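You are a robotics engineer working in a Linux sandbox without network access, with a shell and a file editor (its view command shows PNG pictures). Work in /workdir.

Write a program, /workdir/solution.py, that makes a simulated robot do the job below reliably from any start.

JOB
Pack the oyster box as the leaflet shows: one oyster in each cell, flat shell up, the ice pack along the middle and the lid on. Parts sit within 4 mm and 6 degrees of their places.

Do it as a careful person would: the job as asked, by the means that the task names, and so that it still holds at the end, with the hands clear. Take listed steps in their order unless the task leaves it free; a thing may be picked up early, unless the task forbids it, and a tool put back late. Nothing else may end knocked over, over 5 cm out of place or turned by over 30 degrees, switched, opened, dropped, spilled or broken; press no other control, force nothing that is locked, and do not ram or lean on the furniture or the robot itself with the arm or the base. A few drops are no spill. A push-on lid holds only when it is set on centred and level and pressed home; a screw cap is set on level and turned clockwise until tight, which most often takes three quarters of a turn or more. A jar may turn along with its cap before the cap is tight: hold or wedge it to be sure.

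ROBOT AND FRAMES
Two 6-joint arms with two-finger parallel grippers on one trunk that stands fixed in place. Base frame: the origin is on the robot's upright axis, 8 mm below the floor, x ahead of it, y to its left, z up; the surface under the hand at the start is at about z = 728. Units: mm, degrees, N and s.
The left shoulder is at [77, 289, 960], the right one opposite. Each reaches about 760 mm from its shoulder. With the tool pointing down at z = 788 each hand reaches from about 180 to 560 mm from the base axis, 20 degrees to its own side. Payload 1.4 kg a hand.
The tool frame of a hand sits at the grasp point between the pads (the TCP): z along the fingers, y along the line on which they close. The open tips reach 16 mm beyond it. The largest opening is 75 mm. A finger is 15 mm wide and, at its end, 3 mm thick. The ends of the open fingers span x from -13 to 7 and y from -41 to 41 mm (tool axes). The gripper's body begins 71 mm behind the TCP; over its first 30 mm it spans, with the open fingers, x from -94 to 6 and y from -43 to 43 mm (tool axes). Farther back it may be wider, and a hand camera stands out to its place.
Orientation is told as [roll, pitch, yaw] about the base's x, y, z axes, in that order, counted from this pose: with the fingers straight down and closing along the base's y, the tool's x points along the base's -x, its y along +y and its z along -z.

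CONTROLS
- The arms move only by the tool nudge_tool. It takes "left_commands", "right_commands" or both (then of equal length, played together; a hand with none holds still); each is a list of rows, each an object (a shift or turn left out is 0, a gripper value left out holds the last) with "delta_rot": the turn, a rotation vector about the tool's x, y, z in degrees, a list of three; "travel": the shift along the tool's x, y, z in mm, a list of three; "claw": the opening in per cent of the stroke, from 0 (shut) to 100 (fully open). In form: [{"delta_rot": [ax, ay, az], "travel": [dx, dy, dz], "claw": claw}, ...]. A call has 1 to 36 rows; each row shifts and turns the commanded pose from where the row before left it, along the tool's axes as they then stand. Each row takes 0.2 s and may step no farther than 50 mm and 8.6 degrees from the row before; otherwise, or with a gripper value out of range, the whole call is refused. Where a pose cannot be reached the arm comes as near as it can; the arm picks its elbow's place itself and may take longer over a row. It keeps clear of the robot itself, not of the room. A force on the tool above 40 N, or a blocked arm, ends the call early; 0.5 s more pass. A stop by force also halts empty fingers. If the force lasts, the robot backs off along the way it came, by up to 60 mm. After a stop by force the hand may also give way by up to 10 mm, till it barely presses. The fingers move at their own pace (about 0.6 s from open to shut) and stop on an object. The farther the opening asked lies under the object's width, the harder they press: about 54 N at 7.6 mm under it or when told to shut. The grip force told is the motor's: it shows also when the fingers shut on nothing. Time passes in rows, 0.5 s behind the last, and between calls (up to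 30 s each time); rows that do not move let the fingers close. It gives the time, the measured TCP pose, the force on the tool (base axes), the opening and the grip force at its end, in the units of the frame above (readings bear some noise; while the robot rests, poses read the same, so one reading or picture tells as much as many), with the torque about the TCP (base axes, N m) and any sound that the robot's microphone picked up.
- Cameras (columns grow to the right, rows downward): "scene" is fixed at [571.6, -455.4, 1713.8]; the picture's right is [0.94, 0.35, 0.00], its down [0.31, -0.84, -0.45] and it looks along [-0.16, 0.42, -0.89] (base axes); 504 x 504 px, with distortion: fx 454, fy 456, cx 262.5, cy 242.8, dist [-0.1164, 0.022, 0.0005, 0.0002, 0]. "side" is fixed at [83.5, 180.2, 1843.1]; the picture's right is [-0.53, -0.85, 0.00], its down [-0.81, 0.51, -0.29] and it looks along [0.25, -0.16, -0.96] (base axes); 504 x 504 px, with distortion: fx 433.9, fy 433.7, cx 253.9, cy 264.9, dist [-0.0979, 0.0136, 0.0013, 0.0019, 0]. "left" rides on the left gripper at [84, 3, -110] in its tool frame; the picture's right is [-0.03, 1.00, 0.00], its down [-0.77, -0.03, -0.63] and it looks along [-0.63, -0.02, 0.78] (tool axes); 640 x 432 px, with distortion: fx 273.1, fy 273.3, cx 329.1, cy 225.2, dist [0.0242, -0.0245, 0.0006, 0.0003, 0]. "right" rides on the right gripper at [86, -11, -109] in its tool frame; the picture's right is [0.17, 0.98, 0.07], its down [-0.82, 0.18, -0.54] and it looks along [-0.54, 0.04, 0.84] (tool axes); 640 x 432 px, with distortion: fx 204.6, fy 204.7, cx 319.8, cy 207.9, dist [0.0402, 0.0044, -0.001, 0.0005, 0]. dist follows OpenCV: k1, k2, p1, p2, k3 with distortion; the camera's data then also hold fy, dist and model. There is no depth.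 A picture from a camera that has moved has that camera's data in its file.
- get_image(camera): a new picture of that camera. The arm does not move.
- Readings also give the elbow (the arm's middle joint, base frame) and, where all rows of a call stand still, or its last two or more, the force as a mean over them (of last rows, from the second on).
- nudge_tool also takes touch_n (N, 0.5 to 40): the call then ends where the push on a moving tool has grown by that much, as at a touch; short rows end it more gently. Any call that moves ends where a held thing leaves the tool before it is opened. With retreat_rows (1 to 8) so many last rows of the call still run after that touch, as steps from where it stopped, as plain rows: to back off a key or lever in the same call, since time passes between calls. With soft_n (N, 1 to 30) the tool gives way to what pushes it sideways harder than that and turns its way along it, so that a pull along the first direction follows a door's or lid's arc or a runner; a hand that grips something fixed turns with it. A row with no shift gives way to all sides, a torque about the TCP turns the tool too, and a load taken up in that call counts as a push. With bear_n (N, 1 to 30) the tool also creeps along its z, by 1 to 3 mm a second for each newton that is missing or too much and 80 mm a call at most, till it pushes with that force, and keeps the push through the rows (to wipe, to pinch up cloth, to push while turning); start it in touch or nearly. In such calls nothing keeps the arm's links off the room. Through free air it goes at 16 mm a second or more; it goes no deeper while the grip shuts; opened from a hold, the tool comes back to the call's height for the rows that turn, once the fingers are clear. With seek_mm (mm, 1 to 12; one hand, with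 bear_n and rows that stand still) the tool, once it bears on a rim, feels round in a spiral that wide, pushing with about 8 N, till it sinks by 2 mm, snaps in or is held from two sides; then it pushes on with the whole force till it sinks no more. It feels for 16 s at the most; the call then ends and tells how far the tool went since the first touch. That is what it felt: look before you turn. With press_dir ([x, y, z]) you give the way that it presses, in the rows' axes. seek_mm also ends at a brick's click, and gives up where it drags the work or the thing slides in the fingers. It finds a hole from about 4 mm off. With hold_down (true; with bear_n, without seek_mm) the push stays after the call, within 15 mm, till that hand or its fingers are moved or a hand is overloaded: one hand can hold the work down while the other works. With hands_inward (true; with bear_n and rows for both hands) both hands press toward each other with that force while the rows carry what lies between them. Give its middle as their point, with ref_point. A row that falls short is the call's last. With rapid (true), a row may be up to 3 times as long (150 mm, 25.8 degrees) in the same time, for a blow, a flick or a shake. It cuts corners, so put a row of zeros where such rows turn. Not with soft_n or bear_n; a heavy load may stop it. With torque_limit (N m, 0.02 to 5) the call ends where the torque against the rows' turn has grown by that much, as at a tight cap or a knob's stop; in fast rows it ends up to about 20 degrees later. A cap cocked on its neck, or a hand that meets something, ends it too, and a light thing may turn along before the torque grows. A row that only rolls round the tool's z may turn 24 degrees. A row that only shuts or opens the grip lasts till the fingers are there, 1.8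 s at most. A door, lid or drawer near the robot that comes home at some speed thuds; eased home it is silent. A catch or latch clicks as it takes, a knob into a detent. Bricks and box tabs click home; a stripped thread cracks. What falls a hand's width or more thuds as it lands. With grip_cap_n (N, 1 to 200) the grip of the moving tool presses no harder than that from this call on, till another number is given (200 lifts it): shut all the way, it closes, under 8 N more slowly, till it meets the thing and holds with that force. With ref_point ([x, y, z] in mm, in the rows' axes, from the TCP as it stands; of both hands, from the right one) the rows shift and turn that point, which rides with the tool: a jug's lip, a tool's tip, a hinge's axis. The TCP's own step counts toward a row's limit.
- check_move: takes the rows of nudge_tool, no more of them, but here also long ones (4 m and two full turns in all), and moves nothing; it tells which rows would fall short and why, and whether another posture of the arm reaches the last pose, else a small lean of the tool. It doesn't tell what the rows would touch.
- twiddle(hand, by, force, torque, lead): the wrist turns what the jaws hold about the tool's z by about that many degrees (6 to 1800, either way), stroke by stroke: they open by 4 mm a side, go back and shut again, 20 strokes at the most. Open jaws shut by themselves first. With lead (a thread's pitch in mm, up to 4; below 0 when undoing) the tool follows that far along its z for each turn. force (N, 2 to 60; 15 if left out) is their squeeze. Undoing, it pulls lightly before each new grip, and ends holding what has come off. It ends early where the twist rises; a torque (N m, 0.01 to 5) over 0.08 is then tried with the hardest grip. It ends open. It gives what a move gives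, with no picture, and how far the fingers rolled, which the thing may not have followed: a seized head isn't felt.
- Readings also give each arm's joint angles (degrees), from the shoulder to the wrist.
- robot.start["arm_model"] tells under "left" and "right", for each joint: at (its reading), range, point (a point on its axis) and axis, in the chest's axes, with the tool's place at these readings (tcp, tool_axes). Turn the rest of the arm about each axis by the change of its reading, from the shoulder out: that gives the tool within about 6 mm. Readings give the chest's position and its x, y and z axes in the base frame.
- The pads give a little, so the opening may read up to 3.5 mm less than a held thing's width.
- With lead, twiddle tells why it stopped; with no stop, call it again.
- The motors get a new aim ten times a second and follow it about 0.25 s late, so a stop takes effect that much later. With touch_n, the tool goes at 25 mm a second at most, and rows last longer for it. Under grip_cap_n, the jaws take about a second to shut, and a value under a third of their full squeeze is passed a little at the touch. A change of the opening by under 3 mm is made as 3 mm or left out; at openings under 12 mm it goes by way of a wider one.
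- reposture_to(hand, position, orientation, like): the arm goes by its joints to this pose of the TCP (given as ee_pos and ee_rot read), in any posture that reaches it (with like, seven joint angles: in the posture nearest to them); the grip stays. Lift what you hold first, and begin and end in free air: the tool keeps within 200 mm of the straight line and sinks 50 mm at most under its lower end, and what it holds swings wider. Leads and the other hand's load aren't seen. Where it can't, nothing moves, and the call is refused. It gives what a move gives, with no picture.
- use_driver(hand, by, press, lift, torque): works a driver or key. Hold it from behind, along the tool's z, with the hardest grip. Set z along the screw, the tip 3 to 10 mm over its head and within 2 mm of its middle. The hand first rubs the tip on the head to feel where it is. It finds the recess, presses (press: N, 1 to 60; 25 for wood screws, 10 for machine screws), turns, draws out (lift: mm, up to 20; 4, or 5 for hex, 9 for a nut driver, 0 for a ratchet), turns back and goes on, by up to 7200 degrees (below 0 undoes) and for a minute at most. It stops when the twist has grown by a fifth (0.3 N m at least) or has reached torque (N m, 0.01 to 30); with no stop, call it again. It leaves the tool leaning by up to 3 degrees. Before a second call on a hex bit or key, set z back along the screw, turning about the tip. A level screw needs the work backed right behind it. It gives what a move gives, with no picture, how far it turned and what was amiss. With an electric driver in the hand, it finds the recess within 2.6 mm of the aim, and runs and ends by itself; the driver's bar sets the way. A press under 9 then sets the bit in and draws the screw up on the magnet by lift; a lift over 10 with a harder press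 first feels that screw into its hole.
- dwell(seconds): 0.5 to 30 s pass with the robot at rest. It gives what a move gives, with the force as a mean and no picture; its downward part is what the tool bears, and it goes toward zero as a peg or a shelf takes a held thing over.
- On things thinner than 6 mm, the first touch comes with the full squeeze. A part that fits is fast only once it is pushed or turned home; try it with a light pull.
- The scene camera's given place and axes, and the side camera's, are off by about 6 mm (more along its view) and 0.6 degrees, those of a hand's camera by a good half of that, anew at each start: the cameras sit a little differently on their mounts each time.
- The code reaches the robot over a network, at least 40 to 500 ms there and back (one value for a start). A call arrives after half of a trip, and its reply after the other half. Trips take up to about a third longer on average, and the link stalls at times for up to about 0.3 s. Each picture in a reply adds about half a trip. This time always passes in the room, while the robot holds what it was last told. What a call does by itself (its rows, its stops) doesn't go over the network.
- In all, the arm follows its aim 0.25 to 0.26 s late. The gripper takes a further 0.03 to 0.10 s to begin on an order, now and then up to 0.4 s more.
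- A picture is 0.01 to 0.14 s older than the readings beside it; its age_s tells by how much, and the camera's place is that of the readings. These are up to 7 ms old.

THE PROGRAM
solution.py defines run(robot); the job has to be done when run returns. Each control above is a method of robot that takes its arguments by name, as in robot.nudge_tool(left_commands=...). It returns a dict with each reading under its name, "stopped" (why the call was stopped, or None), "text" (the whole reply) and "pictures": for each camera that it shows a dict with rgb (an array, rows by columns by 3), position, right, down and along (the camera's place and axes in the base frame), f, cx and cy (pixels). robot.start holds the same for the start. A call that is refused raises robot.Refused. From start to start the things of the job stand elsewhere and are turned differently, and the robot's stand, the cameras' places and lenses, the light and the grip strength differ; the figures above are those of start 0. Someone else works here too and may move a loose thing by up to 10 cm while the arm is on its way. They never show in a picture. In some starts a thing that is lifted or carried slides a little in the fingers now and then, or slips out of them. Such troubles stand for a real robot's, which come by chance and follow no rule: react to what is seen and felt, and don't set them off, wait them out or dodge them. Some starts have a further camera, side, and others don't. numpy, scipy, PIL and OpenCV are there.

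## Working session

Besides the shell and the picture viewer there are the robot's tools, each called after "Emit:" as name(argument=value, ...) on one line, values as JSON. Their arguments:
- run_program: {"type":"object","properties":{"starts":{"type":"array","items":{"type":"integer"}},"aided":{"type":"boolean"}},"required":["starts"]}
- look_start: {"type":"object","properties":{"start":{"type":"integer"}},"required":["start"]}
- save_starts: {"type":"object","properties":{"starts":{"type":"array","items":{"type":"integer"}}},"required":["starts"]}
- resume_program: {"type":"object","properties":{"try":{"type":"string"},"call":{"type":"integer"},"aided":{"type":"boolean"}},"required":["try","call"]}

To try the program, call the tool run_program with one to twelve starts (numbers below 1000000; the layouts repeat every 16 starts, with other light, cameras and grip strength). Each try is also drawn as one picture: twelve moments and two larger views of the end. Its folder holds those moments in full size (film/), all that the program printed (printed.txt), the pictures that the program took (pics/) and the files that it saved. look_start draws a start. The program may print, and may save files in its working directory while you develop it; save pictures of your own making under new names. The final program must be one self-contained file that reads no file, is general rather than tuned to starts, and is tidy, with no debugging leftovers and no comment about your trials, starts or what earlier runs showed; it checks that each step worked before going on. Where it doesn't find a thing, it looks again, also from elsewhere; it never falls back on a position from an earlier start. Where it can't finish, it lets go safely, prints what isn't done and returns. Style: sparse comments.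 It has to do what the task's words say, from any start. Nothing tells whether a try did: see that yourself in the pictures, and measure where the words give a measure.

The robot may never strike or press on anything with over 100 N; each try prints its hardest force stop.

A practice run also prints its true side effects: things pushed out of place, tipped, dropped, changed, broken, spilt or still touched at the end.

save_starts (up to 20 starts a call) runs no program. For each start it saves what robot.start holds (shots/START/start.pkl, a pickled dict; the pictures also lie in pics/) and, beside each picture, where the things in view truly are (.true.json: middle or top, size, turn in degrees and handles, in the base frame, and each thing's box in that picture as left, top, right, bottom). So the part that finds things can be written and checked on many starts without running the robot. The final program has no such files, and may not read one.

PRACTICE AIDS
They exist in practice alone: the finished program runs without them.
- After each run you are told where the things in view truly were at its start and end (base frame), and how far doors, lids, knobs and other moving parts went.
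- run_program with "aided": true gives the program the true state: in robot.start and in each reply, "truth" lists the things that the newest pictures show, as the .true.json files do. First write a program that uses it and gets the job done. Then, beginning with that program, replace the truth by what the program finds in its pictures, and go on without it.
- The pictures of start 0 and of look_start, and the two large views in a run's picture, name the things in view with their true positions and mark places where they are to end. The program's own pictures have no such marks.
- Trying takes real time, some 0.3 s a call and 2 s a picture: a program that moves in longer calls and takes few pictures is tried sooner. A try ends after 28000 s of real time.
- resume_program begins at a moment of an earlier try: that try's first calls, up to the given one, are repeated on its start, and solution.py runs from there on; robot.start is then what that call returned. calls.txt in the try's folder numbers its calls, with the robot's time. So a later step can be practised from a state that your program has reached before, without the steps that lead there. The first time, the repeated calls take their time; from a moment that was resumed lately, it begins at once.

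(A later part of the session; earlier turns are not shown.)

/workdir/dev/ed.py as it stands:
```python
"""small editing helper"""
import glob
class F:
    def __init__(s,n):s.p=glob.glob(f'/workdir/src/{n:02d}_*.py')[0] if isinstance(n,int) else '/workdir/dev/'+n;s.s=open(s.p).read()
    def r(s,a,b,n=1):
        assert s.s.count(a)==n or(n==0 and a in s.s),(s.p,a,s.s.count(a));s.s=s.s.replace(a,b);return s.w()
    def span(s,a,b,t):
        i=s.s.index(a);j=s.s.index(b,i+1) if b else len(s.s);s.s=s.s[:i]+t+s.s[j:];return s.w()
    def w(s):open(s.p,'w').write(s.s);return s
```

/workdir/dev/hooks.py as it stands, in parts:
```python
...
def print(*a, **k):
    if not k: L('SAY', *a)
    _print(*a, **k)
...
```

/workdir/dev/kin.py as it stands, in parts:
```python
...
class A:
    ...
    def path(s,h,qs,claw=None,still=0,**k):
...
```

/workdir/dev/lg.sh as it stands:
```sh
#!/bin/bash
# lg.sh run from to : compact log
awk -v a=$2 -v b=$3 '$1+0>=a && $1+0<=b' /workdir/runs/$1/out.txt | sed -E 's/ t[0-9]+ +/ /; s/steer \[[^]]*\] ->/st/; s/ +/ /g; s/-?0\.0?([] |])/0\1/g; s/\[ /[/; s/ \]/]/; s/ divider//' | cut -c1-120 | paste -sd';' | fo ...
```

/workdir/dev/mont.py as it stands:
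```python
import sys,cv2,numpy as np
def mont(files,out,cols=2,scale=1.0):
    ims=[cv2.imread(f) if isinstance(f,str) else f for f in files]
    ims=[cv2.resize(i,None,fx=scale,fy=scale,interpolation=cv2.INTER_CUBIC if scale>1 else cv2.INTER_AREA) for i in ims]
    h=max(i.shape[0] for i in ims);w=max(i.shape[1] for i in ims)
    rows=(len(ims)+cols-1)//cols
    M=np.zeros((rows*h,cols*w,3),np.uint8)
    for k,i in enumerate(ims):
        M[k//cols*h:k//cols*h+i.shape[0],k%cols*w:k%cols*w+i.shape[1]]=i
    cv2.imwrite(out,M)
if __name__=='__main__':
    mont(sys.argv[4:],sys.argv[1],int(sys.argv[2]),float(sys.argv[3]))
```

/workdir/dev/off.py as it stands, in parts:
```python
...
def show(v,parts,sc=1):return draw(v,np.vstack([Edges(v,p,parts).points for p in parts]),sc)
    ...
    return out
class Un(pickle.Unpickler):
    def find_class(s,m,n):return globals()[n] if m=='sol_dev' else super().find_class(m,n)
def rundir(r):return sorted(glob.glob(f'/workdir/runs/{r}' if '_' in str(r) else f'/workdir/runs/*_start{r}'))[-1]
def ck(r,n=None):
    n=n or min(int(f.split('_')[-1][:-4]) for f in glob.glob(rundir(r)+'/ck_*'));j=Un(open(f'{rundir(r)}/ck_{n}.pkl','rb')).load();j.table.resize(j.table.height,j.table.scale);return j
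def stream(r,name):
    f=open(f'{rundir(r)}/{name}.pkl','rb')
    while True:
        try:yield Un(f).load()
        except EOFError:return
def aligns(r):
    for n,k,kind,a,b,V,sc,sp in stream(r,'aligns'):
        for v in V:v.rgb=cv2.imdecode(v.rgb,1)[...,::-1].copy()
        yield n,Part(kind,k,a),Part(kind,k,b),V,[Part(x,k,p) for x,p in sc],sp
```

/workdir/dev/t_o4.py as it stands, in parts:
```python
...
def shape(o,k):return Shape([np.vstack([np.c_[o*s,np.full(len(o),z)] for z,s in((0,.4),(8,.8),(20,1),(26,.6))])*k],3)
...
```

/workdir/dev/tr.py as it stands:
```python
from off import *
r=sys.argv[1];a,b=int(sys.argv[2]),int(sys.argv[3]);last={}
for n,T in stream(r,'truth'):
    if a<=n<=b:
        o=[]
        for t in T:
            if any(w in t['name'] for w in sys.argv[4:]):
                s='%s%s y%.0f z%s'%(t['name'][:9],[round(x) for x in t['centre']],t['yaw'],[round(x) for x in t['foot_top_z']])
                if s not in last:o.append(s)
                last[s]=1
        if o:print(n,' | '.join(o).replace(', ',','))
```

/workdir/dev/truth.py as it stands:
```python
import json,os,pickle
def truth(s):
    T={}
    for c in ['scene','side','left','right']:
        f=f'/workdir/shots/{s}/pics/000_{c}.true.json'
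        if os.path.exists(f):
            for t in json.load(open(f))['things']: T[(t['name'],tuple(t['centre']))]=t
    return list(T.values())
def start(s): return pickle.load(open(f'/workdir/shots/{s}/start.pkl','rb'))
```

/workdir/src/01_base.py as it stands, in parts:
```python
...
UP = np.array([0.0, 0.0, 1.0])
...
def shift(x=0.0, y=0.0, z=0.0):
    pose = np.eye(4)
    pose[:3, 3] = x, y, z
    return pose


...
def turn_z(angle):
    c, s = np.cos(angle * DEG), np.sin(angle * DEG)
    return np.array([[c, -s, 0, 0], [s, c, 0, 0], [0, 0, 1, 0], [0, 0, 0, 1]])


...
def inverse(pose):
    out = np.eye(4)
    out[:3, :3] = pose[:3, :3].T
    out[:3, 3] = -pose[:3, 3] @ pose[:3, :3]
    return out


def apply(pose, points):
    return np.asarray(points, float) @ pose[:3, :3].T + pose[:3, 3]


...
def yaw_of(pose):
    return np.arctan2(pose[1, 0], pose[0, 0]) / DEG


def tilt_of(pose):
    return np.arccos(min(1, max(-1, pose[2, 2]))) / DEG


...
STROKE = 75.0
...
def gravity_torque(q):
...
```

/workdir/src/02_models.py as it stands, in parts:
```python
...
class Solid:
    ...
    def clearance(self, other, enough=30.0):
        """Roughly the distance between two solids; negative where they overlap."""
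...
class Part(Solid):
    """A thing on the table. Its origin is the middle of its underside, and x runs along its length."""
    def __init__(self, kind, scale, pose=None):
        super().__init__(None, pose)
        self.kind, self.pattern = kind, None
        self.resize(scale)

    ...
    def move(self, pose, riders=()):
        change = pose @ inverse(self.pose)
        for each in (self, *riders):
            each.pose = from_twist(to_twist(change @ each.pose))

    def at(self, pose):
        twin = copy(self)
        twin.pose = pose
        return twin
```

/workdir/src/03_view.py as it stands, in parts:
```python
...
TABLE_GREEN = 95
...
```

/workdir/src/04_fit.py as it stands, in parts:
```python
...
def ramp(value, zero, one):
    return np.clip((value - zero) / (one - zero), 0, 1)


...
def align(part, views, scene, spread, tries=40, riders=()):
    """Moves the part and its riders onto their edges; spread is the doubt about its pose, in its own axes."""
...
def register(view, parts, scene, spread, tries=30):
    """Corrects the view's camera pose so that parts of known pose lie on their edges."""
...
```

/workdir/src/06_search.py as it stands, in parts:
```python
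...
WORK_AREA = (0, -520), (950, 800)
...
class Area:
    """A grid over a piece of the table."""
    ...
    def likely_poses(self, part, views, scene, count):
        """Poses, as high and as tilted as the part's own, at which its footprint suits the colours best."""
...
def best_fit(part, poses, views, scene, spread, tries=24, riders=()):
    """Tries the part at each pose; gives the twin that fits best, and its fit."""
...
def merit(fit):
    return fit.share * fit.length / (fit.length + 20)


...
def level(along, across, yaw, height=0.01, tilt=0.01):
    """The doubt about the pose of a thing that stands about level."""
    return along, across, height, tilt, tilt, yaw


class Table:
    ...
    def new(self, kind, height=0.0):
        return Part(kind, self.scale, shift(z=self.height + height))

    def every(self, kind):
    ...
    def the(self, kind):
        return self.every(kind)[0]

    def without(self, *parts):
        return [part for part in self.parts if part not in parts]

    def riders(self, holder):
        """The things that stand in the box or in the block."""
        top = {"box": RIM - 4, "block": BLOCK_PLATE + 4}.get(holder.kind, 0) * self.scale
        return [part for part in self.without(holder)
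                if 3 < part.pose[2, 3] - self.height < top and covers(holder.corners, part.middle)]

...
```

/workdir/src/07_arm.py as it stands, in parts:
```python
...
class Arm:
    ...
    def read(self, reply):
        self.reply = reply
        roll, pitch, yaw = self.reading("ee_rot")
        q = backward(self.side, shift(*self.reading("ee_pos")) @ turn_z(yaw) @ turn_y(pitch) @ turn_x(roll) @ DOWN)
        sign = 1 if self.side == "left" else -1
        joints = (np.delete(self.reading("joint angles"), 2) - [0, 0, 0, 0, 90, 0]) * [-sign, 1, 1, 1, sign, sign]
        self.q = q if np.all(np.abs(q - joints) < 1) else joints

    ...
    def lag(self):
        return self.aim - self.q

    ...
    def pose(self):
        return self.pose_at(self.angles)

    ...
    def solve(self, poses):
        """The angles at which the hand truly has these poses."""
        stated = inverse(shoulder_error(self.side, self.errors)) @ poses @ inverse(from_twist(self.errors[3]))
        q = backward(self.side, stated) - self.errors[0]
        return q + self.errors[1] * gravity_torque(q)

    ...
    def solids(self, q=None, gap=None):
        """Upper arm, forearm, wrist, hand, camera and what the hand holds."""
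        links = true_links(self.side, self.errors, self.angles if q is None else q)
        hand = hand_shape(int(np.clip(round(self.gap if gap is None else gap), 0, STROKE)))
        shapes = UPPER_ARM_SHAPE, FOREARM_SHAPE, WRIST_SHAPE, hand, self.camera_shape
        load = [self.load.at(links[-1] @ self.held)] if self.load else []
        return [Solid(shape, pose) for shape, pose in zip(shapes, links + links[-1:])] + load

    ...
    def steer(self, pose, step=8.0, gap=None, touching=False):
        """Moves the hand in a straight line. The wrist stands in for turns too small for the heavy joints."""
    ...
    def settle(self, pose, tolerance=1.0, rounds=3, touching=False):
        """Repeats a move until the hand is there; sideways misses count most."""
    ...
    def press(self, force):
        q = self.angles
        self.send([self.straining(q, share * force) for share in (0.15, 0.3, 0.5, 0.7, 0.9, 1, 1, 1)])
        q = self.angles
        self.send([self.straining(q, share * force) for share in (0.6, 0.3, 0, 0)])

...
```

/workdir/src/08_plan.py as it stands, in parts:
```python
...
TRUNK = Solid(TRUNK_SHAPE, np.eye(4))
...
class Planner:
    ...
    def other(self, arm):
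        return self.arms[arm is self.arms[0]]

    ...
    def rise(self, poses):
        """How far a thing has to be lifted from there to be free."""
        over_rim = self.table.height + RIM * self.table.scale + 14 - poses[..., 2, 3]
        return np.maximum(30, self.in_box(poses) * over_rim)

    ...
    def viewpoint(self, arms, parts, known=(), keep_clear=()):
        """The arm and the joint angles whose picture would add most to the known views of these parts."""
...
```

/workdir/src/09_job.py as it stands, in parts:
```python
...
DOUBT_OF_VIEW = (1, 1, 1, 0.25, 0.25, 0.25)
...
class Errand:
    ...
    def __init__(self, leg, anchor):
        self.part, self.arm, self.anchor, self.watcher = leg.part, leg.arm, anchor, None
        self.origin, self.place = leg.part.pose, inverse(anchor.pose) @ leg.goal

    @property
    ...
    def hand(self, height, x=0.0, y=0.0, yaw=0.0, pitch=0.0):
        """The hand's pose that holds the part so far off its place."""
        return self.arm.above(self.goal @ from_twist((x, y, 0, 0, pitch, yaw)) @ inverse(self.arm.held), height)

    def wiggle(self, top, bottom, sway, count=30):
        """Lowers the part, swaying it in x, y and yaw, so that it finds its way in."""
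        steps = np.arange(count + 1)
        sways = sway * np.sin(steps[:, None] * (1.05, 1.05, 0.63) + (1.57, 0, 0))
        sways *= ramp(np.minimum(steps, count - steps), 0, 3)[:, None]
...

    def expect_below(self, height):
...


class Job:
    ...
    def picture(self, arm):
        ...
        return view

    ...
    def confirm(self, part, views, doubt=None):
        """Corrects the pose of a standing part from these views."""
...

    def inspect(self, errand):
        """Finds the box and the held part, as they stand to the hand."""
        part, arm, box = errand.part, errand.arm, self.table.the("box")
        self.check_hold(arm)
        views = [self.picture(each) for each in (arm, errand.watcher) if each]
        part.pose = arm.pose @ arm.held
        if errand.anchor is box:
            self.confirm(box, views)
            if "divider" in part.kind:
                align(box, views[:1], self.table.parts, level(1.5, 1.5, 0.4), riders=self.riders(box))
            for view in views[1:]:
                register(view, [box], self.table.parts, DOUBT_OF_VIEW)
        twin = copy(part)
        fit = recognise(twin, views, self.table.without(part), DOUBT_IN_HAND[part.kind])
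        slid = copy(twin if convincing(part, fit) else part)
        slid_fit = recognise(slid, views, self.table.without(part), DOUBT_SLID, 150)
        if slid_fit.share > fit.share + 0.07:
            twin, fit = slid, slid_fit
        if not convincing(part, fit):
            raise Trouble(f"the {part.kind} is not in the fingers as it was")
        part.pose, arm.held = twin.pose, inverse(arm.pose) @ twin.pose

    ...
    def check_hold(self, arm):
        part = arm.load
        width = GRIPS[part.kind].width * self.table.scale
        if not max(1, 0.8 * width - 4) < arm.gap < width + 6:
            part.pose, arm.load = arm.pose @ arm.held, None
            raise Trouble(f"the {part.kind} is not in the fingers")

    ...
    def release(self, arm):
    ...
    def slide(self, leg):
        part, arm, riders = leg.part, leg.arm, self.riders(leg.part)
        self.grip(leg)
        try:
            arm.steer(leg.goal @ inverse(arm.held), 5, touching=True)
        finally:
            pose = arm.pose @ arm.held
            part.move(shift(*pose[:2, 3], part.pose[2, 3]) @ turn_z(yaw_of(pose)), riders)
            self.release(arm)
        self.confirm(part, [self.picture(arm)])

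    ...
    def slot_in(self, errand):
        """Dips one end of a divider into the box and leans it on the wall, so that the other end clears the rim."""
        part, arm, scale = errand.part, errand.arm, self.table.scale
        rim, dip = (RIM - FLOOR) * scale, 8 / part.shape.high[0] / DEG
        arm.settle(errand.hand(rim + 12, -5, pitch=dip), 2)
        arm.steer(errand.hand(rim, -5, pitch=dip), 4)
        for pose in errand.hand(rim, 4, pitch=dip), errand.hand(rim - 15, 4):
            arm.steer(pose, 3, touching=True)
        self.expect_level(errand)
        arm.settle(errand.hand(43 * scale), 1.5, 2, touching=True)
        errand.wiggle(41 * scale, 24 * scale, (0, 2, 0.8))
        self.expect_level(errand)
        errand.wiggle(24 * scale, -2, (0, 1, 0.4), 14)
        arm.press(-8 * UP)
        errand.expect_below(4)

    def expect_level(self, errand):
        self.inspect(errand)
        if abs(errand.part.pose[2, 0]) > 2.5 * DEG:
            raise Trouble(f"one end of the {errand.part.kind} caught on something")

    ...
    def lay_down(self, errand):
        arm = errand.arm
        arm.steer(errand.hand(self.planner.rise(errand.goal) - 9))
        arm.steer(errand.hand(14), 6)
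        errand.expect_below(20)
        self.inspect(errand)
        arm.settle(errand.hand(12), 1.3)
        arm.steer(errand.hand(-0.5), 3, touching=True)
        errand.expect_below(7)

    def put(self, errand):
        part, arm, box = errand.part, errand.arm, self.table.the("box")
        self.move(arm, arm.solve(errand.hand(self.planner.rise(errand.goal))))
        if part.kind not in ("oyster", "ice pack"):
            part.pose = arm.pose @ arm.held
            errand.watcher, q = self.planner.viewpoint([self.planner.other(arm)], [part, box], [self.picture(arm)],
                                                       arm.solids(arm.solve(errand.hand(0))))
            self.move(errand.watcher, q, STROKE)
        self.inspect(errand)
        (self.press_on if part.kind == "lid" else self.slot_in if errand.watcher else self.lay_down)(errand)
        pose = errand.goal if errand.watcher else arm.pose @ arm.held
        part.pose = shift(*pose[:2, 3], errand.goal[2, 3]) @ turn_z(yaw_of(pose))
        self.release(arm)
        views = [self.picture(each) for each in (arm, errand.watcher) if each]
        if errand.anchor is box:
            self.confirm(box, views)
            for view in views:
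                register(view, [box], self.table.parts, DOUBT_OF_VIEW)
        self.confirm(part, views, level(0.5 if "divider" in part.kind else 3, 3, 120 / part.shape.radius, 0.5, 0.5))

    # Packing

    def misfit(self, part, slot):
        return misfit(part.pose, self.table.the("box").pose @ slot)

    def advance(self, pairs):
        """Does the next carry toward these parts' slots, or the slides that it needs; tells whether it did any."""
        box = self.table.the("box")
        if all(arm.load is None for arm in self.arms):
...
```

View /workdir/v/a.png

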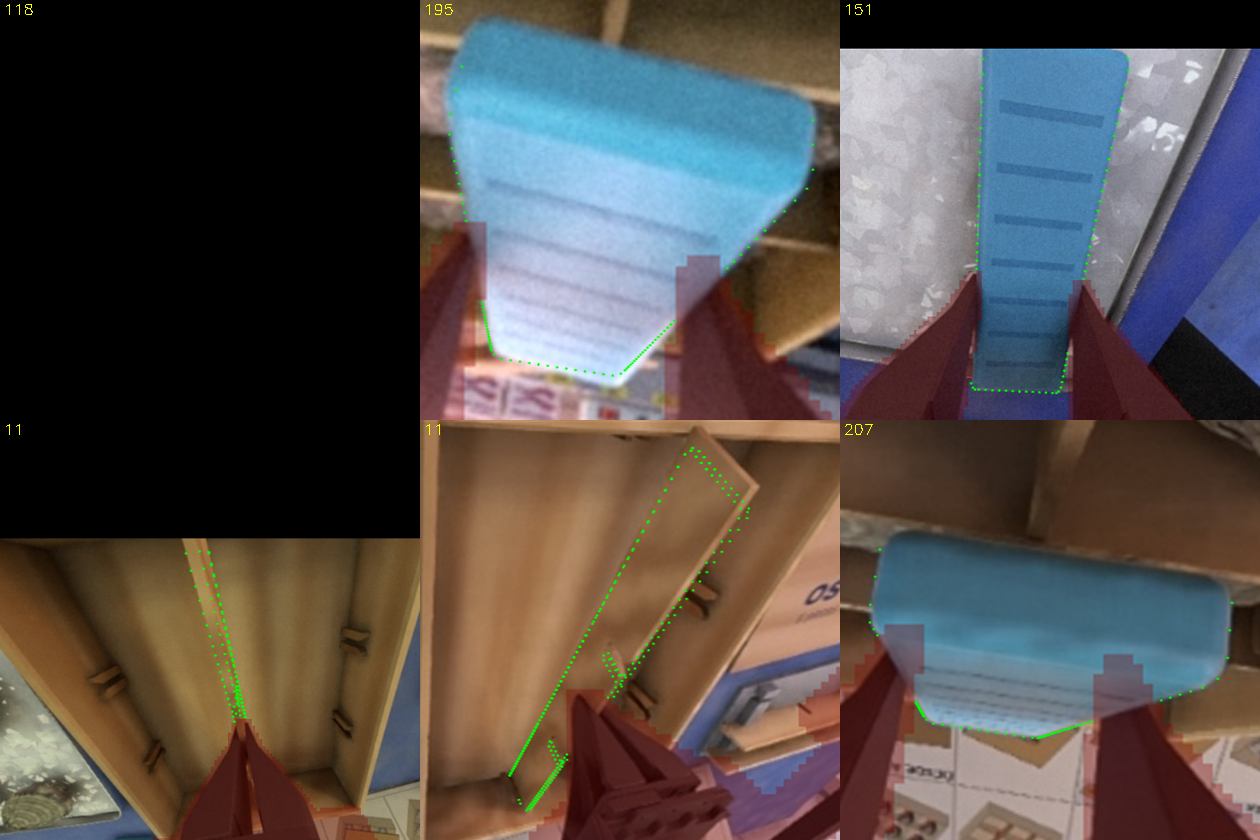

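```bash
cd /workdir/dev && export OMP_NUM_THREADS=1 OPENBLAS_NUM_THREADS=1; ./lg.sh 017_start36 507 570 | sed 's/[0-9]* MISFIT 0\.[0-6][^;]*;//g'; python3 tr.py 017_start36 595 622 "ice pack"; cat > /tmp/a.py <<'E'
import sys;sys.path.insert(0,'/workdir/dev')
from off import *
for n in(526,603):
    j=ck('017_start36',n);e=j.errand;a=e.arm
    for h in(8,0):
        q=a.solve(e.hand(h));print(n,a.side,q,[(k,o.kind,round(s.clearance(o),1)) for k,s in enumerate(a.solids(q)) for o in j.table.without(e.part) if s.clearance(o)<7])
    print(a.friction,a.angles)
ims=[]
for n,a,b,V,sc,sp in aligns('017_start43'):
    if n==118:ims.append(show(V[0],[b]))
for n,a,b,V,sc,sp in aligns('017_start36'):
    if n==177:ims.append(show(V[0],sc+[b]))
mont(ims,'/workdir/v/a.png',2)
E
python3 /tmp/a.py
```

```text
510 align#171 oyster 1.92 100 [-0.7 1.4 0 0 0 -0.1];511 st [0.8 1.7 -1.0|0.1 0.3 0.3];512 align#172 oyster 1.90 100 [-0.3 0.9 0 0 0 0.3];513 st [-0.4 2.1 -3.3|0.5 0.4 0.2];514 st [-0.4 -0.3 5.3|-0.2 0.3 -0.3];515 st [0.1 -0.6 2.2|-0.1 0.2 -0.1];516 gap 0 -> 49.9 F 51;517 st [-0.2 0.1 -1.3|0 0.1 0.1];517 PUT oyster;519 align#173 box 0.91 667 [-4.3 -0.4 0 0 0 0.2];519 align#174 oyster 1.89 100 [0.8 -0.3 0 -0.2 -0.6 0.6];519 align#175 oyster 1.90 100 [1.4 0 -1. 0 -0.8 0];520 st [-2.0 0.6 -1.7|0.1 0.6 0.3];521 st [-0.4 -0.2 0.6|-0.2 0.1 -0.1];521 height 14.6;522 align#176 box 0.85 540 [2.6 -1.4 0 0 0 0.1];522 align#177 oyster 1.87 100 [0.4 0 -0.2 0.1 -0.3 0];522 align#178 oyster 1.88 100 [1.2 0 -0.9 0 -0.6 0];523 st [-0.8 -0.1 -2.3|-0.2 0.2 0.1];524 st [0.7 -0.6 -2.5|-0.1 -0.3 0];525 st [-1.5 1.4 -1.4|0.3 0.2 0.1];526 st [3.0 -1.2 7.8|-0.2 -0.6 0.1];526 height 7.3;526 SAY Trying again: the oyster caught on something.;526 ck;526 RECOVER oyster;527 st [1.1 0.7 1.6|0.2 -0.5 -0.2];531 align#179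 box 0.96 1221 [1.7 -0.5 0 0 0 -0.1];531 LOCATED box [473. 139. 715.];531 ck;531 PUT oyster;534 align#180 box 0.91 693 [-4.9 3.4 0 0 0 0];534 align#181 oyster 1.88 100 [0.2 0 -0.2 -0.1 -0.1 0];534 align#182 oyster 1.88 100 [0.8 -0.1 -0.6 -0.1 -0.3 0];535 st [0.4 0.3 2.3|-0.4 0.2 0];536 st [1.8 -0.3 5.6|-0.7 -0.1 0.2];536 height 19.6;537 align#183 box 0.70 562 [1.1 4.4 0 0 0 -0.2];537 align#184 oyster 1.88 100 [0.2 0 -0.2 0 0 0.1];537 align#185 oyster 1.88 100 [0.8 0 -0.6 0 -0.4 0];538 st [0.2 -0.4 -1.7|0 0.3 -0.1];539 st [1.0 -0.6 3.0|0 -0.3 0];539 height 2.5;540 gap 54.4 -> 54.0 F 0;541 st [0.6 -1.3 -0.7|-0.1 0.3 -0.2];542 st [1.8 -0.5 2.9|0.2 -0.5 0.1];543 gap 75.0 -> 74.9 F 0;544 align#186 box 0.82 801 [-6. -1. 0 0 0 -0.2];544 align#187 oyster 1.82 100 [4. -1.9 -0.2 0 0.4 0.2];544 ck;544 MISFIT 1.14 oyster [4.5 -0.7 -0.2 0 0.5 0.2];544 GRIP left oyster [558. 66. 721.] x-8 p-0 r-4 to [559. 71. 721.];547 align#188 oyster 1.68 100 [-4.1 -0.7 0 0 0 1.];548 st [1.3 0 -0.2|0.6 -0.6 -0.1];549 align#189 oyster 1.54 100 [-1.6 -4.3 0 0 0 0.6];550 st [-0.7 -0.3 -3.8|0.6 0 -0.2];551 st [-1.6 1.0 -3.1|0.9 0.2 0];552 st [-1.4 -0.5 2.3|0.9 0 -0.1];553 st [0.9 0 3.2|0 -0.1 -0.1];554 st [0.6 -0.7 3.3|-0.1 -0.1 0];555 gap 0 -> 49.9 F 51;556 st [-0.1 0.5 -1.6|0 0.1 0];556 PUT oyster;558 align#190 box 0.95 884 [3.7 -4. 0 0 0 0.6];558 align#191 oyster 1.59 100 [0.3 -0.6 -0.6 -0.2 0 -0.2];558 align#192 oyster 1.65 100 [2.6 0.3 -0.7 0.3 -7.3 -0.6];559 st [-0.7 0.3 -2.9|0.1 0.4 0.1];560 st [0.4 0.2 1.9|0 0.1 0.1];560 height 15.9;561 align#193 box 0.95 778 [2.1 -2.7 0 0 0 0.3];561 align#194 oyster 1.59 100 [-0.5 0.1 -0.6 -0.2 -0.1 -0.2];561 align#195 oyster 1.62 100 [3.8 0 0.8 0.2 -7.4 -0.3];562 st [-1.1 0 -3.0|0.5 0 0.3];563 st [-0.3 0.2 -2.8|0.7 -0.3 -0.2];564 st [-0.1 0.2 -2.6|0.6 -0.3 -0.1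];565 st [1.4 0 2.1|0.3 -0.4 0.3];565 height 1.6;566 gap 54.4 -> 54.0 F 0;567 st [-0.7 0.5 -1.7|0 0.2 -0.1];568 st [1.4 0.1 4.9|-0.3 -0.6 0.4];569 gap 75.0 -> 74.9 F 0;570 align#196 box 0.96 1014 [-2.5 1.3 0 0 0 0.2];570 align#197 oyster 1.68 100 [1.2 -0.4 -0.5 0 -0.3 -0.1];570 ck;570 ck;570 GRIP right ice pack [731. -121. 715.] x73 p-40 r8 to [ 659. -241. 715.]
598 ice pack[477,131,799] y175 z[789,809]
601 ice pack[478,130,787] y174 z[777,797]
606 ice pack[479,129,807] y174 z[796,818]
611 ice pack[481,128,809] y174 z[800,819]
614 ice pack[478,132,790] y174 z[780,799]
622 ice pack[476,124,769] y174 z[760,778]
526 left [-26.25  69.75  43.89  56.6   -8.85 -70.77] [(3, 'box', np.float64(5.6))]
526 left [-26.25  70.39  44.47  55.39  -8.85 -70.77] [(3, 'box', np.float64(3.1)), (3, 'short divider', np.float64(5.9)), (5, 'box', np.float64(-0.0))]
[ 0.58 -0.09  0.84  0.69  0.64  0.71] [-26.24  70.14  43.33  56.15  -8.76 -70.73]
603 right [ 54.98  67.57  48.5   39.9  -38.79 -51.96] []
603 right [ 54.99  68.28  48.95  38.75 -38.8  -51.98] [(5, 'long divider', np.float64(1.3)), (5, 'short divider', np.float64(0.3)), (5, 'short divider', np.float64(1.1))]
[ 0.49 -0.1   0.79  0.88  0.81  0.59] [ 55.19  67.58  49.02  38.22 -39.7  -51.74]
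```

View /workdir/v/a.png

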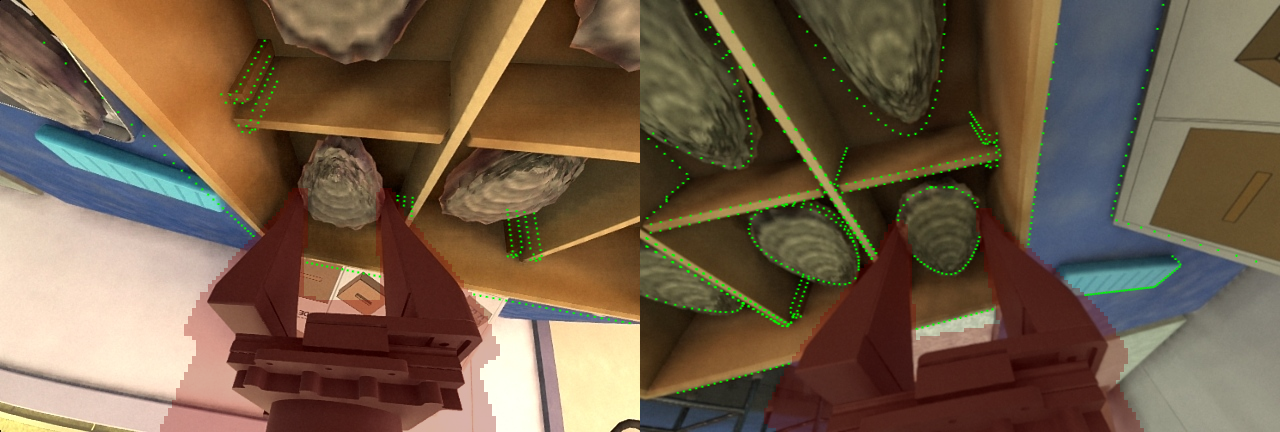

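```bash
cd /workdir/dev && export OMP_NUM_THREADS=1 OPENBLAS_NUM_THREADS=1; cat > t_box.py <<'E'
from off import *
import re
def calls(r):return {int(b):int(a) for a,b in re.findall(r'(?m)^(\d+) t\d+ +align#(\d+)',open(rundir(r)+'/out.txt').read())}
def boxcases(r):
  call=calls(r);TR=dict(stream(r,'truth'));C=sorted(int(f.split('_')[-1][:-4]) for f in glob.glob(rundir(r)+'/ck_*'));c0=None
  for n,a,b,V,sc,sp in aligns(r):
    if b.kind!='box':continue
    c=max(x for x in C if x<call[n])
    if c!=c0:j=ck(r,c);c0=c
    B=[x for x in TR[call[n]] if x['name']=='oyster box']
    if not B:continue
    B=shift(*B[0]['centre'][:2],B[0]['foot_top_z'][0])@turn_z(B[0]['yaw']);box=j.table.the('box')
    R=[p.at(a.pose@inverse(box.pose)@p.pose) for p in j.riders(box)];R=[p for p in R if not any(o.kind==p.kind and np.linalg.norm((o.middle-p.middle)[:2])<20 for o in sc)]
    yield call[n],a,b,R,V,sc,B
if __name__=='__main__':
  r=sys.argv[1];o=[]
  for n,a,b,R,V,sc,B in boxcases(r):
    if len(V)>1 or not int(sys.argv[2])<n<int(sys.argv[3]):continue
    f=align(a,V,sc,(4,3,2.5,.3,.3,.7),100,R);print(n,(b.pose-B)[:2,3].round(1),'free',(a.pose-B)[:3,3].round(1),'%.2f'%f.share,'lag',V[0].lag[:4].round(1),V[0].q[1:4].round())
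E
python3 t_box.py 017_start36 380 625
```

```text
381 [-1.5  8.9] free [-1.   9.  -2.3] 0.91 lag [ 0.   0.3 -1.2  0.7] [51. 62. 58.]
411 [-0.2  8.4] free [-0.3  8.1 -2.2] 0.94 lag [ 0.  -0.6 -0.2  0.7] [60. 49. 63.]
414 [-0.7  8.9] free [-0.1  8.5 -2.4] 0.93 lag [-0.1 -0.4 -0.3 -0. ] [63. 57. 53.]
420 [-0.5  8.4] free [-0.7  8.2 -2.1] 0.97 lag [ 0.  -0.1 -0.6  0.2] [59. 48. 67.]
430 [-0.9  8. ] free [-1.1  7.7 -2.1] 0.95 lag [-0.  -0.3 -0.7 -0.3] [58. 51. 64.]
433 [-1.3  7.8] free [-0.9  7.5 -2.1] 0.94 lag [ 0.  -0.5 -0.1 -0.2] [62. 58. 52.]
440 [-0.7  8.7] free [-0.7  8.3 -2.1] 0.92 lag [-0.  -0.2 -0.5  0.3] [58. 50. 65.]
474 [-1.   7.4] free [-1.   7.3 -1.1] 0.96 lag [ 0.1 -1.   0.3 -0.1] [ 31. 102.  49.]
477 [-1.5  7.3] free [-1.6  7.2 -1. ] 0.94 lag [-0.  -0.2 -0.2  0. ] [ 37. 107.  37.]
486 [-2.2  7.2] free [-2.1  7.3 -0.9] 0.95 lag [ 0.  -0.4  0.2 -0.2] [ 28. 102.  50.]
519 [2.2 7.1] free [ 2.5  6.4 -1.5] 0.91 lag [-0.1 -0.5  0.5 -0. ] [66. 34. 69.]
522 [-0.2  8.8] free [-0.9  9.2 -0.3] 0.80 lag [-0.  -0.5 -0.  -0.2] [70. 41. 59.]
534 [2.6 5.5] free [ 3.2  5.2 -0.3] 0.92 lag [ 0.  -0.3 -0.3 -0. ] [66. 35. 69.]
537 [1.  1.2] free [2.5 6.8 2.2] 0.81 lag [ 0.  -0.4  1.1 -0.6] [71. 39. 60.]
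544 [4.1 2.6] free [5.4 5.2 0.3] 0.93 lag [-0.  -0.4  0.9 -0.3] [69. 27. 73.]
558 [0.8 7. ] free [ 1.   6.8 -0.6] 0.95 lag [ 0.1 -0.  -0.6  0.1] [65. 38. 70.]
561 [-1.   9.9] free [-0.9  9.8 -1.7] 0.95 lag [ 0.  -0.5  0.1 -0.3] [66. 50. 56.]
570 [-0.6  8.3] free [-0.6  8.2 -1.1] 0.95 lag [-0.1  0.3 -0.5  0.4] [60. 44. 68.]
598 [-3.1  5.6] free [-4.2  7.2 -0.1] 0.88 lag [-0.1 -1.8  0.  -0.7] [69. 41. 46.]
601 [-3.3  4.2] free [-1.4  7.1 -1.8] 0.83 lag [ 0.  -1.  -0.1 -0.4] [68. 46. 42.]
611 [-4.7  6.9] free [-4.3  6.7 -1. ] 0.92 lag [ 0.  -0.3 -1.2 -0.2] [66. 44. 45.]
614 [-4.   3.6] free [-1.4  7.4 -2. ] 0.86 lag [-0.  -0.8 -0.1 -0.3] [67. 47. 41.]
622 [-2.2  3.2] free [-3.1  6.4  0.1] 0.66 lag [ 0.1 -0.4  0.4 -0.5] [64. 47. 46.]
```

```bash
cd /workdir/dev && export OMP_NUM_THREADS=1 OPENBLAS_NUM_THREADS=1; cat > /tmp/a.py <<'E'
import sys;sys.path.insert(0,'/workdir/dev')
from off import *
for n,side,a,path,_,b,fr,load in stream('017_start36','follow'):
    if 513<=n<=542 or 597<=n<=603:print(n,(path[-1]-a)[1:4].round(1),'miss',(path[-1]-b)[1:4].round(2),fr[1:4])
R=[]
for r in glob.glob('/workdir/runs/017*'):
  for n,side,a,path,_,b,fr,load in stream(r.split('/')[-1],'follow'):
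    if n>66:R.append([path[-1]-a,path[-1]-b,fr,gravity_torque(b),b])
R=np.array(R)
for j in(1,2):
  for lo,hi in((0,35),(35,50),(50,62),(62,90)):
    o=[]
    for s in(1,-1):
      for a,b in((.25+.3*(j==2),1.5),(1.5,200)):
        m=(R[:,4,1]>lo)&(R[:,4,1]<hi)&(s*R[:,0,j]>a)&(s*R[:,0,j]<b);x=s*R[m,1,j];o.append('%d: %.2f+-%.2f (f %.2f)'%(m.sum(),np.median(x),1.5*np.median(abs(x-np.median(x))),R[m,2,j].mean()))
    print(j,lo,hi,o)
E
python3 /tmp/a.py
```

```text
513 [ 1.1  2.8 -4.1] miss [-0.65  0.5  -0.5 ] [-0.04  0.9   0.8 ]
514 [-0.7  0.   0.1] miss [ 0.35  0.04 -0.31] [-0.07  0.9   0.78]
515 [ 0.3  0.  -0.3] miss [-0.03  0.03  0.14] [-0.07  0.9   0.76]
517 [-2.2 -2.5  4.7] miss [-0.12 -0.07  0.12] [-0.07  0.9   0.76]
518 [  1.4 -12.5  10.4] miss [-0.18  1.1  -0.19] [-0.09  0.85  0.78]
520 [ 2.6 -2.3  0.5] miss [-0.2   0.05 -0.36] [-0.1   0.84  0.75]
521 [  1.1   9.7 -11.4] miss [ 0.13 -0.11 -0.03] [-0.09  0.84  0.75]
523 [-0.8  2.3 -1.4] miss [-0.07 -0.36  0.36] [-0.09  0.81  0.72]
524 [ 0.   0.  -0.1] miss [ 0.06 -0.22  0.44] [-0.09  0.81  0.69]
525 [ 0.  -0.6  0.9] miss [ 0.08 -0.47  0.04] [-0.09  0.84  0.69]
526 [ 1.   0.  -1.3] miss [ 0.29  0.7  -0.27] [-0.09  0.84  0.69]
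527 [ -1.8 -12.3  14.2] miss [ 0.39 -0.46  0.37] [-0.09  0.84  0.69]
528 [ 20.6   8.7 -51.7] miss [-0.24  0.27 -0.26] [-0.08  0.92  0.85]
530 [-13.8  27.5 -20.4] miss [-0.04 -0.23  0.1 ] [-0.07  0.9   0.84]
532 [ -6.9 -37.7  71.7] miss [-0.18 -0.02  0.09] [-0.06  0.9   0.85]
533 [-1.3  2.9 -0.6] miss [ 0.58 -1.04  0.52] [-0.13  0.8   0.65]
535 [ 3.8 -5.1  1.4] miss [-0.33  1.21 -0.87] [-0.16  0.75  0.6 ]
536 [  0.6  11.7 -12.3] miss [ 0.24  0.84 -0.67] [-0.14  0.8   0.65]
538 [ 0.5  1.2 -0.9] miss [-0.82  1.28 -0.71] [-0.19  0.84  0.7 ]
539 [ 0.   2.4 -2.6] miss [ 0.01  0.49 -0.28] [-0.19  0.84  0.7 ]
541 [-2.2 -0.7  2.9] miss [-1.04  1.95 -1.12] [-0.19  0.84  0.7 ]
542 [ -2.2 -10.4  11.4] miss [-0.46  1.51 -0.62] [-0.23  0.8   0.65]
597 [ 12.  -42.1  48.7] miss [-0.87 -0.04  0.2 ] [-0.05  0.89  0.99]
599 [-1.9  4.  -2.7] miss [ 0.46 -0.9   0.61] [-0.09  0.84  0.95]
600 [ 1.5  0.  -1.2] miss [ 0.05 -0.14  0.42] [-0.09  0.84  0.91]
602 [-0.6  2.1 -1.4] miss [ 0.15 -0.63  0.39] [-0.1   0.79  0.88]
603 [ 1.2  0.  -1.2] miss [ 0.75 -0.16  0.57] [-0.1   0.79  0.88]
1 0 35 ['61: 0.02+-0.19 (f 0.05)', '195: 0.08+-0.22 (f 0.06)', '18: 0.04+-0.21 (f 0.03)', '284: 0.03+-0.27 (f 0.05)']
1 35 50 ['60: 0.13+-0.21 (f 0.01)', '149: 0.06+-0.22 (f 0.03)', '22: -0.02+-0.41 (f -0.02)', '119: -0.02+-0.27 (f 0.00)']
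1 50 62 ['48: 0.01+-0.28 (f -0.01)', '96: -0.00+-0.35 (f 0.00)', '22: -0.15+-0.32 (f -0.02)', '76: -0.11+-0.37 (f -0.02)']
1 62 90 ['108: 0.01+-0.31 (f -0.03)', '144: -0.08+-0.43 (f -0.01)', '55: -0.12+-0.41 (f -0.04)', '69: -0.10+-0.41 (f -0.06)']
2 0 35 ['77: -0.10+-0.27 (f 0.87)', '226: -0.06+-0.26 (f 0.86)', '45: -0.03+-0.17 (f 0.87)', '153: 0.16+-0.28 (f 0.88)']
2 35 50 ['68: -0.03+-0.34 (f 0.88)', '89: -0.03+-0.34 (f 0.83)', '55: -0.02+-0.38 (f 0.89)', '93: 0.18+-0.35 (f 0.86)']
2 50 62 ['40: -0.07+-0.45 (f 0.82)', '69: 0.09+-0.45 (f 0.83)', '20: 0.23+-0.25 (f 0.83)', '94: 0.04+-0.68 (f 0.87)']
2 62 90 ['59: -0.04+-0.49 (f 0.84)', '119: -0.04+-0.58 (f 0.82)', '34: -0.01+-0.60 (f 0.83)', '142: -0.14+-0.82 (f 0.84)']
```

```bash
cd /workdir/dev && export OMP_NUM_THREADS=1 OPENBLAS_NUM_THREADS=1; cat > t_ice.py <<'E'
from t_box import *
for r in sorted(glob.glob('/workdir/runs/017*')):
  r=r.split('/')[-1];call=calls(r);TR=dict(stream(r,'truth'));last=0;o=[]
  V=Un(open(rundir(r)+'/views.pkl','rb')).load();tb=ck(r).table
  for v in V:v.rgb=cv2.imdecode(v.rgb,1)[...,::-1].copy()
  old=tb.the('ice pack');tb.parts=tb.parts[:2];p=tb.new('ice pack');P=Area(*WORK_AREA).likely_poses(p,V,tb.parts,3)
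  print(r,'survey',[(round(merit(f),2),round(np.linalg.norm(t.middle-old.middle),1)) for t,f in[best_fit(p,[x],V,tb.parts,level(5,5,2),40) for x in P]])
  for n,a,b,V,sc,sp in aligns(r):
    if b.kind!='ice pack' or call[n]==last:continue
    last=call[n];T=[x for x in TR[last] if x['name']=='ice pack'];f=align(a,V,sc,sp)
    if T:o.append('%.2f%s'%(f.share,(a.middle-T[0]['centre'])[:2].round().astype(int)))
  print(' '.join(o))
E
python3 t_ice.py | sed 's/np.float64//g'; python3 - <<'E'
from ed import F
f=F(4)
f.r("return ramp(warmth, -0.1, -0.3) * ramp(green, 0.9 * TABLE_GREEN, 1.55 * TABLE_GREEN)","return ramp(warmth, 0.05, -0.25) * (0.25 + 0.75 * ramp(green, 0.9 * TABLE_GREEN, 1.45 * TABLE_GREEN))")
f.r('''        shaded = shape.points[:, 2] < (4 if part.kind == "ice pack" else -1)
        chosen = np.flatnonzero((outline | (shape.sharp & (first > 0.05) & (second > 0.05))) & ~shaded)
''','''        chosen = np.flatnonzero(outline | (shape.sharp & (first > 0.05) & (second > 0.05)))
''')
E
python3 t_ice.py | sed 's/np.float64//g'
```

```text
017_start33 survey [(0.95, (0.0)), (0.57, (46.2)), (0.65, (44.9))]
0.97[-2 -2] 0.98[-2 -2] 0.95[-6  1] 0.97[-5  2] 0.98[-4  1] 0.97[-5  4] 0.97[-5  4] 0.85[-6  4] 0.76[-4  3] 0.98[-6  3]
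017_start36 survey [(0.91, (0.1)), (0.63, (46.0)), (0.63, (42.3))]
0.84[3 6] 0.79[4 6] 0.82[4 9] 0.89[ 5 10] 0.89[5 9] 0.84[-1  7] 0.79[-1  6] 0.86[-2  7] 0.80[-1  7] 0.88[-2  3] 0.98[0 9] 0.95[0 9] 0.84[-1  8] 0.68[0 9] 0.94[-3  8]
017_start37 survey [(0.94, (0.0)), (0.25, (920.9)), (0.55, (41.4))]
0.96[7 3] 0.85[8 3] 0.88[7 1] 0.89[9 1] 0.98[10  0] 0.97[8 1] 0.96[7 0] 0.98[7 0] 0.97[8 0] 0.98[8 0]
017_start39 survey [(0.87, (0.1)), (0.62, (45.1)), (0.58, (50.7))]

017_start43 survey [(0.92, (0.0)), (0.58, (45.2)), (0.51, (64.1))]
0.92[4 8] 0.95[4 6] 0.63[-1  4] 0.62[-1  4] 0.67[-1  4] 0.65[-1  3] 0.63[-1  3] 0.66[-2  5] 0.69[-1  4] 0.72[-2  4] 0.64[-1  4] 0.63[-2  4] 0.61[0 2]
017_start45 survey [(0.94, (0.0)), (0.65, (41.7)), (0.64, (40.2))]
0.99[5 0] 0.91[5 0] 0.76[4 0] 0.70[ 4 -1] 0.78[ 5 -1] 0.72[4 1] 0.84[4 0] 0.78[4 0] 0.97[3 1] 0.93[ 6 -2] 0.93[ 6 -2] 0.97[6 1] 0.94[7 1] 0.93[5 0]
017_start33 survey [(0.85, (0.2)), (0.57, (44.6)), (0.58, (46.2))]
0.93[-3 -1] 0.91[-3 -1] 0.97[-5  1] 0.98[-5  2] 0.98[-4  1] 0.98[-5  4] 0.98[-5  4] 0.98[-4  4] 0.98[-4  3] 0.97[-6  3]
017_start36 survey [(0.74, (0.1)), (0.58, (50.5)), (0.51, (57.2))]
0.71[4 6] 0.65[5 6] 0.71[5 9] 0.79[ 5 10] 0.78[5 9] 0.69[-1  7] 0.64[-1  6] 0.65[-2  7] 0.66[-1  7] 0.85[1 3] 0.98[-1  9] 0.99[-1  9] 0.95[-1  8] 0.97[-1  9] 0.98[-1  8]
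017_start37 survey [(0.91, (0.1)), (0.27, (920.3)), (0.33, (940.3))]
0.96[7 3] 0.79[8 3] 0.89[9 1] 0.84[9 1] 0.96[10  0] 0.97[8 1] 0.98[7 0] 0.98[7 0] 0.98[8 0] 0.98[8 1]
017_start39 survey [(0.67, (0.2)), (0.48, (45.0)), (0.51, (50.9))]

017_start43 survey [(0.83, (0.1)), (0.53, (44.7)), (0.48, (50.4))]
0.92[3 4] 0.83[3 4] 0.67[-1  4] 0.74[-1  3] 0.72[0 5] 0.74[-1  4] 0.73[-1  3] 0.72[-2  3] 0.90[-1  2] 0.68[-2  4] 0.67[-1  4] 0.85[-1  3] 0.90[0 1]
017_start45 survey [(0.73, (0.0)), (0.46, (892.3)), (0.0, (569.7))]
0.99[5 0] 0.97[5 0] 0.81[3 2] 0.82[4 0] 0.88[5 0] 0.85[4 1] 0.91[3 1] 0.88[4 0] 0.97[3 1] 0.93[ 6 -3] 0.93[ 6 -3] 0.98[5 1] 0.94[6 1] 0.94[6 0]
```

```bash
cd /workdir/dev && export OMP_NUM_THREADS=1 OPENBLAS_NUM_THREADS=1; python3 - <<'E'
from ed import F
f=F(4)
f.r("return ramp(warmth, 0.05, -0.25) * (0.25","return ramp(warmth, 0.08, -0.2) * (0.25")
f.r('''        chosen = np.flatnonzero(outline | (shape.sharp & (first > 0.05) & (second > 0.05)))
''','''        lit = apply(part.pose, shape.points)[:, 2] > part.shadow_top
        chosen = np.flatnonzero((outline | (shape.sharp & (first > 0.05) & (second > 0.05))) & lit)
''')
F(2).r("        self.kind, self.pattern = kind, None\n","        self.kind, self.pattern, self.shadow_top = kind, None, -np.inf\n")
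f=F(6)
f.r('''        return Part(kind, self.scale, shift(z=self.height + height))
''','''        part = Part(kind, self.scale, shift(z=self.height + height))
        if kind == "ice pack":
            part.shadow_top = self.height + 8
        return part
''')
f.r("if 3 < part.pose[2, 3] - self.height < top and","if 3 < part.pose[2, 3] - holder.pose[2, 3] < top and")
f=F(9)
f.r('''    def inspect(self, errand):''','''    def sight_box(self, views):
        """The box may seem a little raised or tilted; that takes up the errors of the cameras' poses."""
        box = self.table.the("box")
        box.move(levelled(box.pose, self.table.height), self.riders(box))
        self.confirm(box, views, level(4, 4, 0.8, 1.8, 0.2))
        for view in views[1:]:
            register(view, [box], self.table.parts, DOUBT_OF_VIEW)

    def inspect(self, errand):''')
f.r('''            self.confirm(box, views)
            if "divider" in part.kind:
                align(box, views[:1], self.table.parts, level(1.5, 1.5, 0.4), riders=self.riders(box))
            for view in views[1:]:
                register(view, [box], self.table.parts, DOUBT_OF_VIEW)
''','''            self.sight_box(views)
''')
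f.r('''        """The box may seem a little raised or tilted; that takes up the errors of the cameras' poses."""
        box = self.table.the("box")
        box.move(levelled(box.pose, self.table.height), self.riders(box))
        self.confirm(box, views, level(4, 4, 0.8, 1.8, 0.2))
        for view in views[1:]:
            register(view, [box], self.table.parts, DOUBT_OF_VIEW)
''','''        """Finds the box as it stands to the first view's camera, and fits the other views to it."""
        box = self.table.the("box")
        riders = self.riders(box)
        box.move(levelled(box.pose, self.table.height), riders)
        self.confirm(box, views, level(4, 4, 0.8, 1.8, 0.2))
        first = views[0].pose
        if len(views) > 1:
            for view in views:
                register(view, [box, *riders], self.table.parts, DOUBT_OF_VIEW)
            change = first @ inverse(views[0].pose)
            box.move(change @ box.pose, riders)
            for view in views:
                view.pose = change @ view.pose
''')
f.r('''        part, arm, box = errand.part, errand.arm, self.table.the("box")
        self.check_hold(arm)''','''        part, arm = errand.part, errand.arm
        self.check_hold(arm)''')
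f.r('''        if errand.anchor is box:
            self.sight_box(views)
''','''        if errand.to_box:
            self.sight_box(views)
''')
f.r("arm.gap < width + 6:","arm.gap < 1.1 * width + 0.4:")
f.r("part.move(shift(*pose[:2, 3], part.pose[2, 3]) @ turn_z(yaw_of(pose)), riders)","part.move(levelled(arm.pose @ arm.held, part.pose[2, 3]), riders)")
f.r("            pose = arm.pose @ arm.held\n            part.move(lev","            part.move(lev")
f.span("        for pose in errand.hand(rim, 4, pitch=dip)","    def expect_level(",'''        for pose in errand.hand(rim, 7, pitch=dip), errand.hand(rim - 15, 6):
            arm.steer(pose, 3, touching=True)
        errand.expect_below(rim - 7)
        self.expect_level(errand)
        arm.settle(errand.hand(43 * scale), 1.5, 2, touching=True)
        errand.wiggle(41 * scale, 24 * scale, (0, 2, 0.8))
        self.expect_level(errand)
        if errand.height > 31 * scale:
            errand.wiggle(38 * scale, 24 * scale, (0, 3, 1))
            errand.expect_below(32 * scale)
        errand.wiggle(24 * scale, -2, (0, 1, 0.4), 14)
        errand.expect_below(12)
        arm.press(-8 * UP)
        self.expect_level(errand)
        errand.expect_below(4)

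''')
f.r('''        arm.steer(errand.hand(-0.5), 3, touching=True)
        errand.expect_below(7)
''','''        for _ in range(2):
            if errand.height > 2.5:
                arm.steer(errand.hand(-0.5), 3, touching=True)
        errand.expect_below(7)
''')
f.r("errand.expect_below(20)","errand.expect_below(22)")
f.span("    def put(","    # Packing",'''    def put(self, errand):
        part, arm, box = errand.part, errand.arm, self.table.the("box")
        self.move(arm, arm.solve(errand.hand(self.planner.rise(errand.goal))))
        if errand.to_box and part.kind != "oyster":
            part.pose = arm.pose @ arm.held
            errand.watcher, q = self.planner.viewpoint([self.planner.other(arm)], [part, box], [self.picture(arm)],
                                                       arm.solids(arm.solve(errand.hand(0))))
            self.move(errand.watcher, q, STROKE)
        self.inspect(errand)
        if errand.to_box and "divider" in part.kind:
            self.slot_in(errand)
            part.pose = errand.goal
            self.release(arm)
            return
        (self.press_on if part.kind == "lid" else self.lay_down)(errand)
        part.pose = errand.goal @ levelled(inverse(errand.goal) @ arm.pose @ arm.held, 0)
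        self.release(arm)
        views = [self.picture(each) for each in (arm, errand.watcher) if each]
        if errand.to_box:
            self.sight_box(views)
        self.confirm(part, views, level(3, 3, 120 / part.shape.radius, 0.5, 0.5))

''')
f.r('''        self.origin, self.place = leg.part.pose, inverse(anchor.pose) @ leg.goal
''','''        self.to_box, self.origin, self.place = anchor is not TRUNK, leg.part.pose, inverse(anchor.pose) @ leg.goal
''')
F(1).r('''def tilt_of(pose):''','''def levelled(pose, height):
    return shift(*pose[:2, 3], height) @ turn_z(yaw_of(pose))


def tilt_of(pose):''')
F('off.py').r("class Un(","Part.pattern=None;Part.shadow_top=-1\nclass Un(")
E
python3 - <<'E'
import sys;sys.path.insert(0,'/workdir/dev')
from off import *
for n,T in stream('017_start45','truth'):
    if n>495:
        print([t for t in T if 'lid' in t['name'] or 'cupped' in t['name']][-2:]);break
E
```

```text
[{'name': 'cupped oyster', 'centre': [227.0, 300.0, 738.0], 'size': [49.0, 78.0, 25.0], 'yaw': 7.0, 'tilt': 0, 'foot_top_z': [726.0, 751.0]}, {'name': 'box lid', 'centre': [237.0, 575.0, 745.0], 'size': [245.0, 205.0, 28.0], 'yaw': -102.0, 'tilt': 6, 'foot_top_z': [720.0, 771.0]}]
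```

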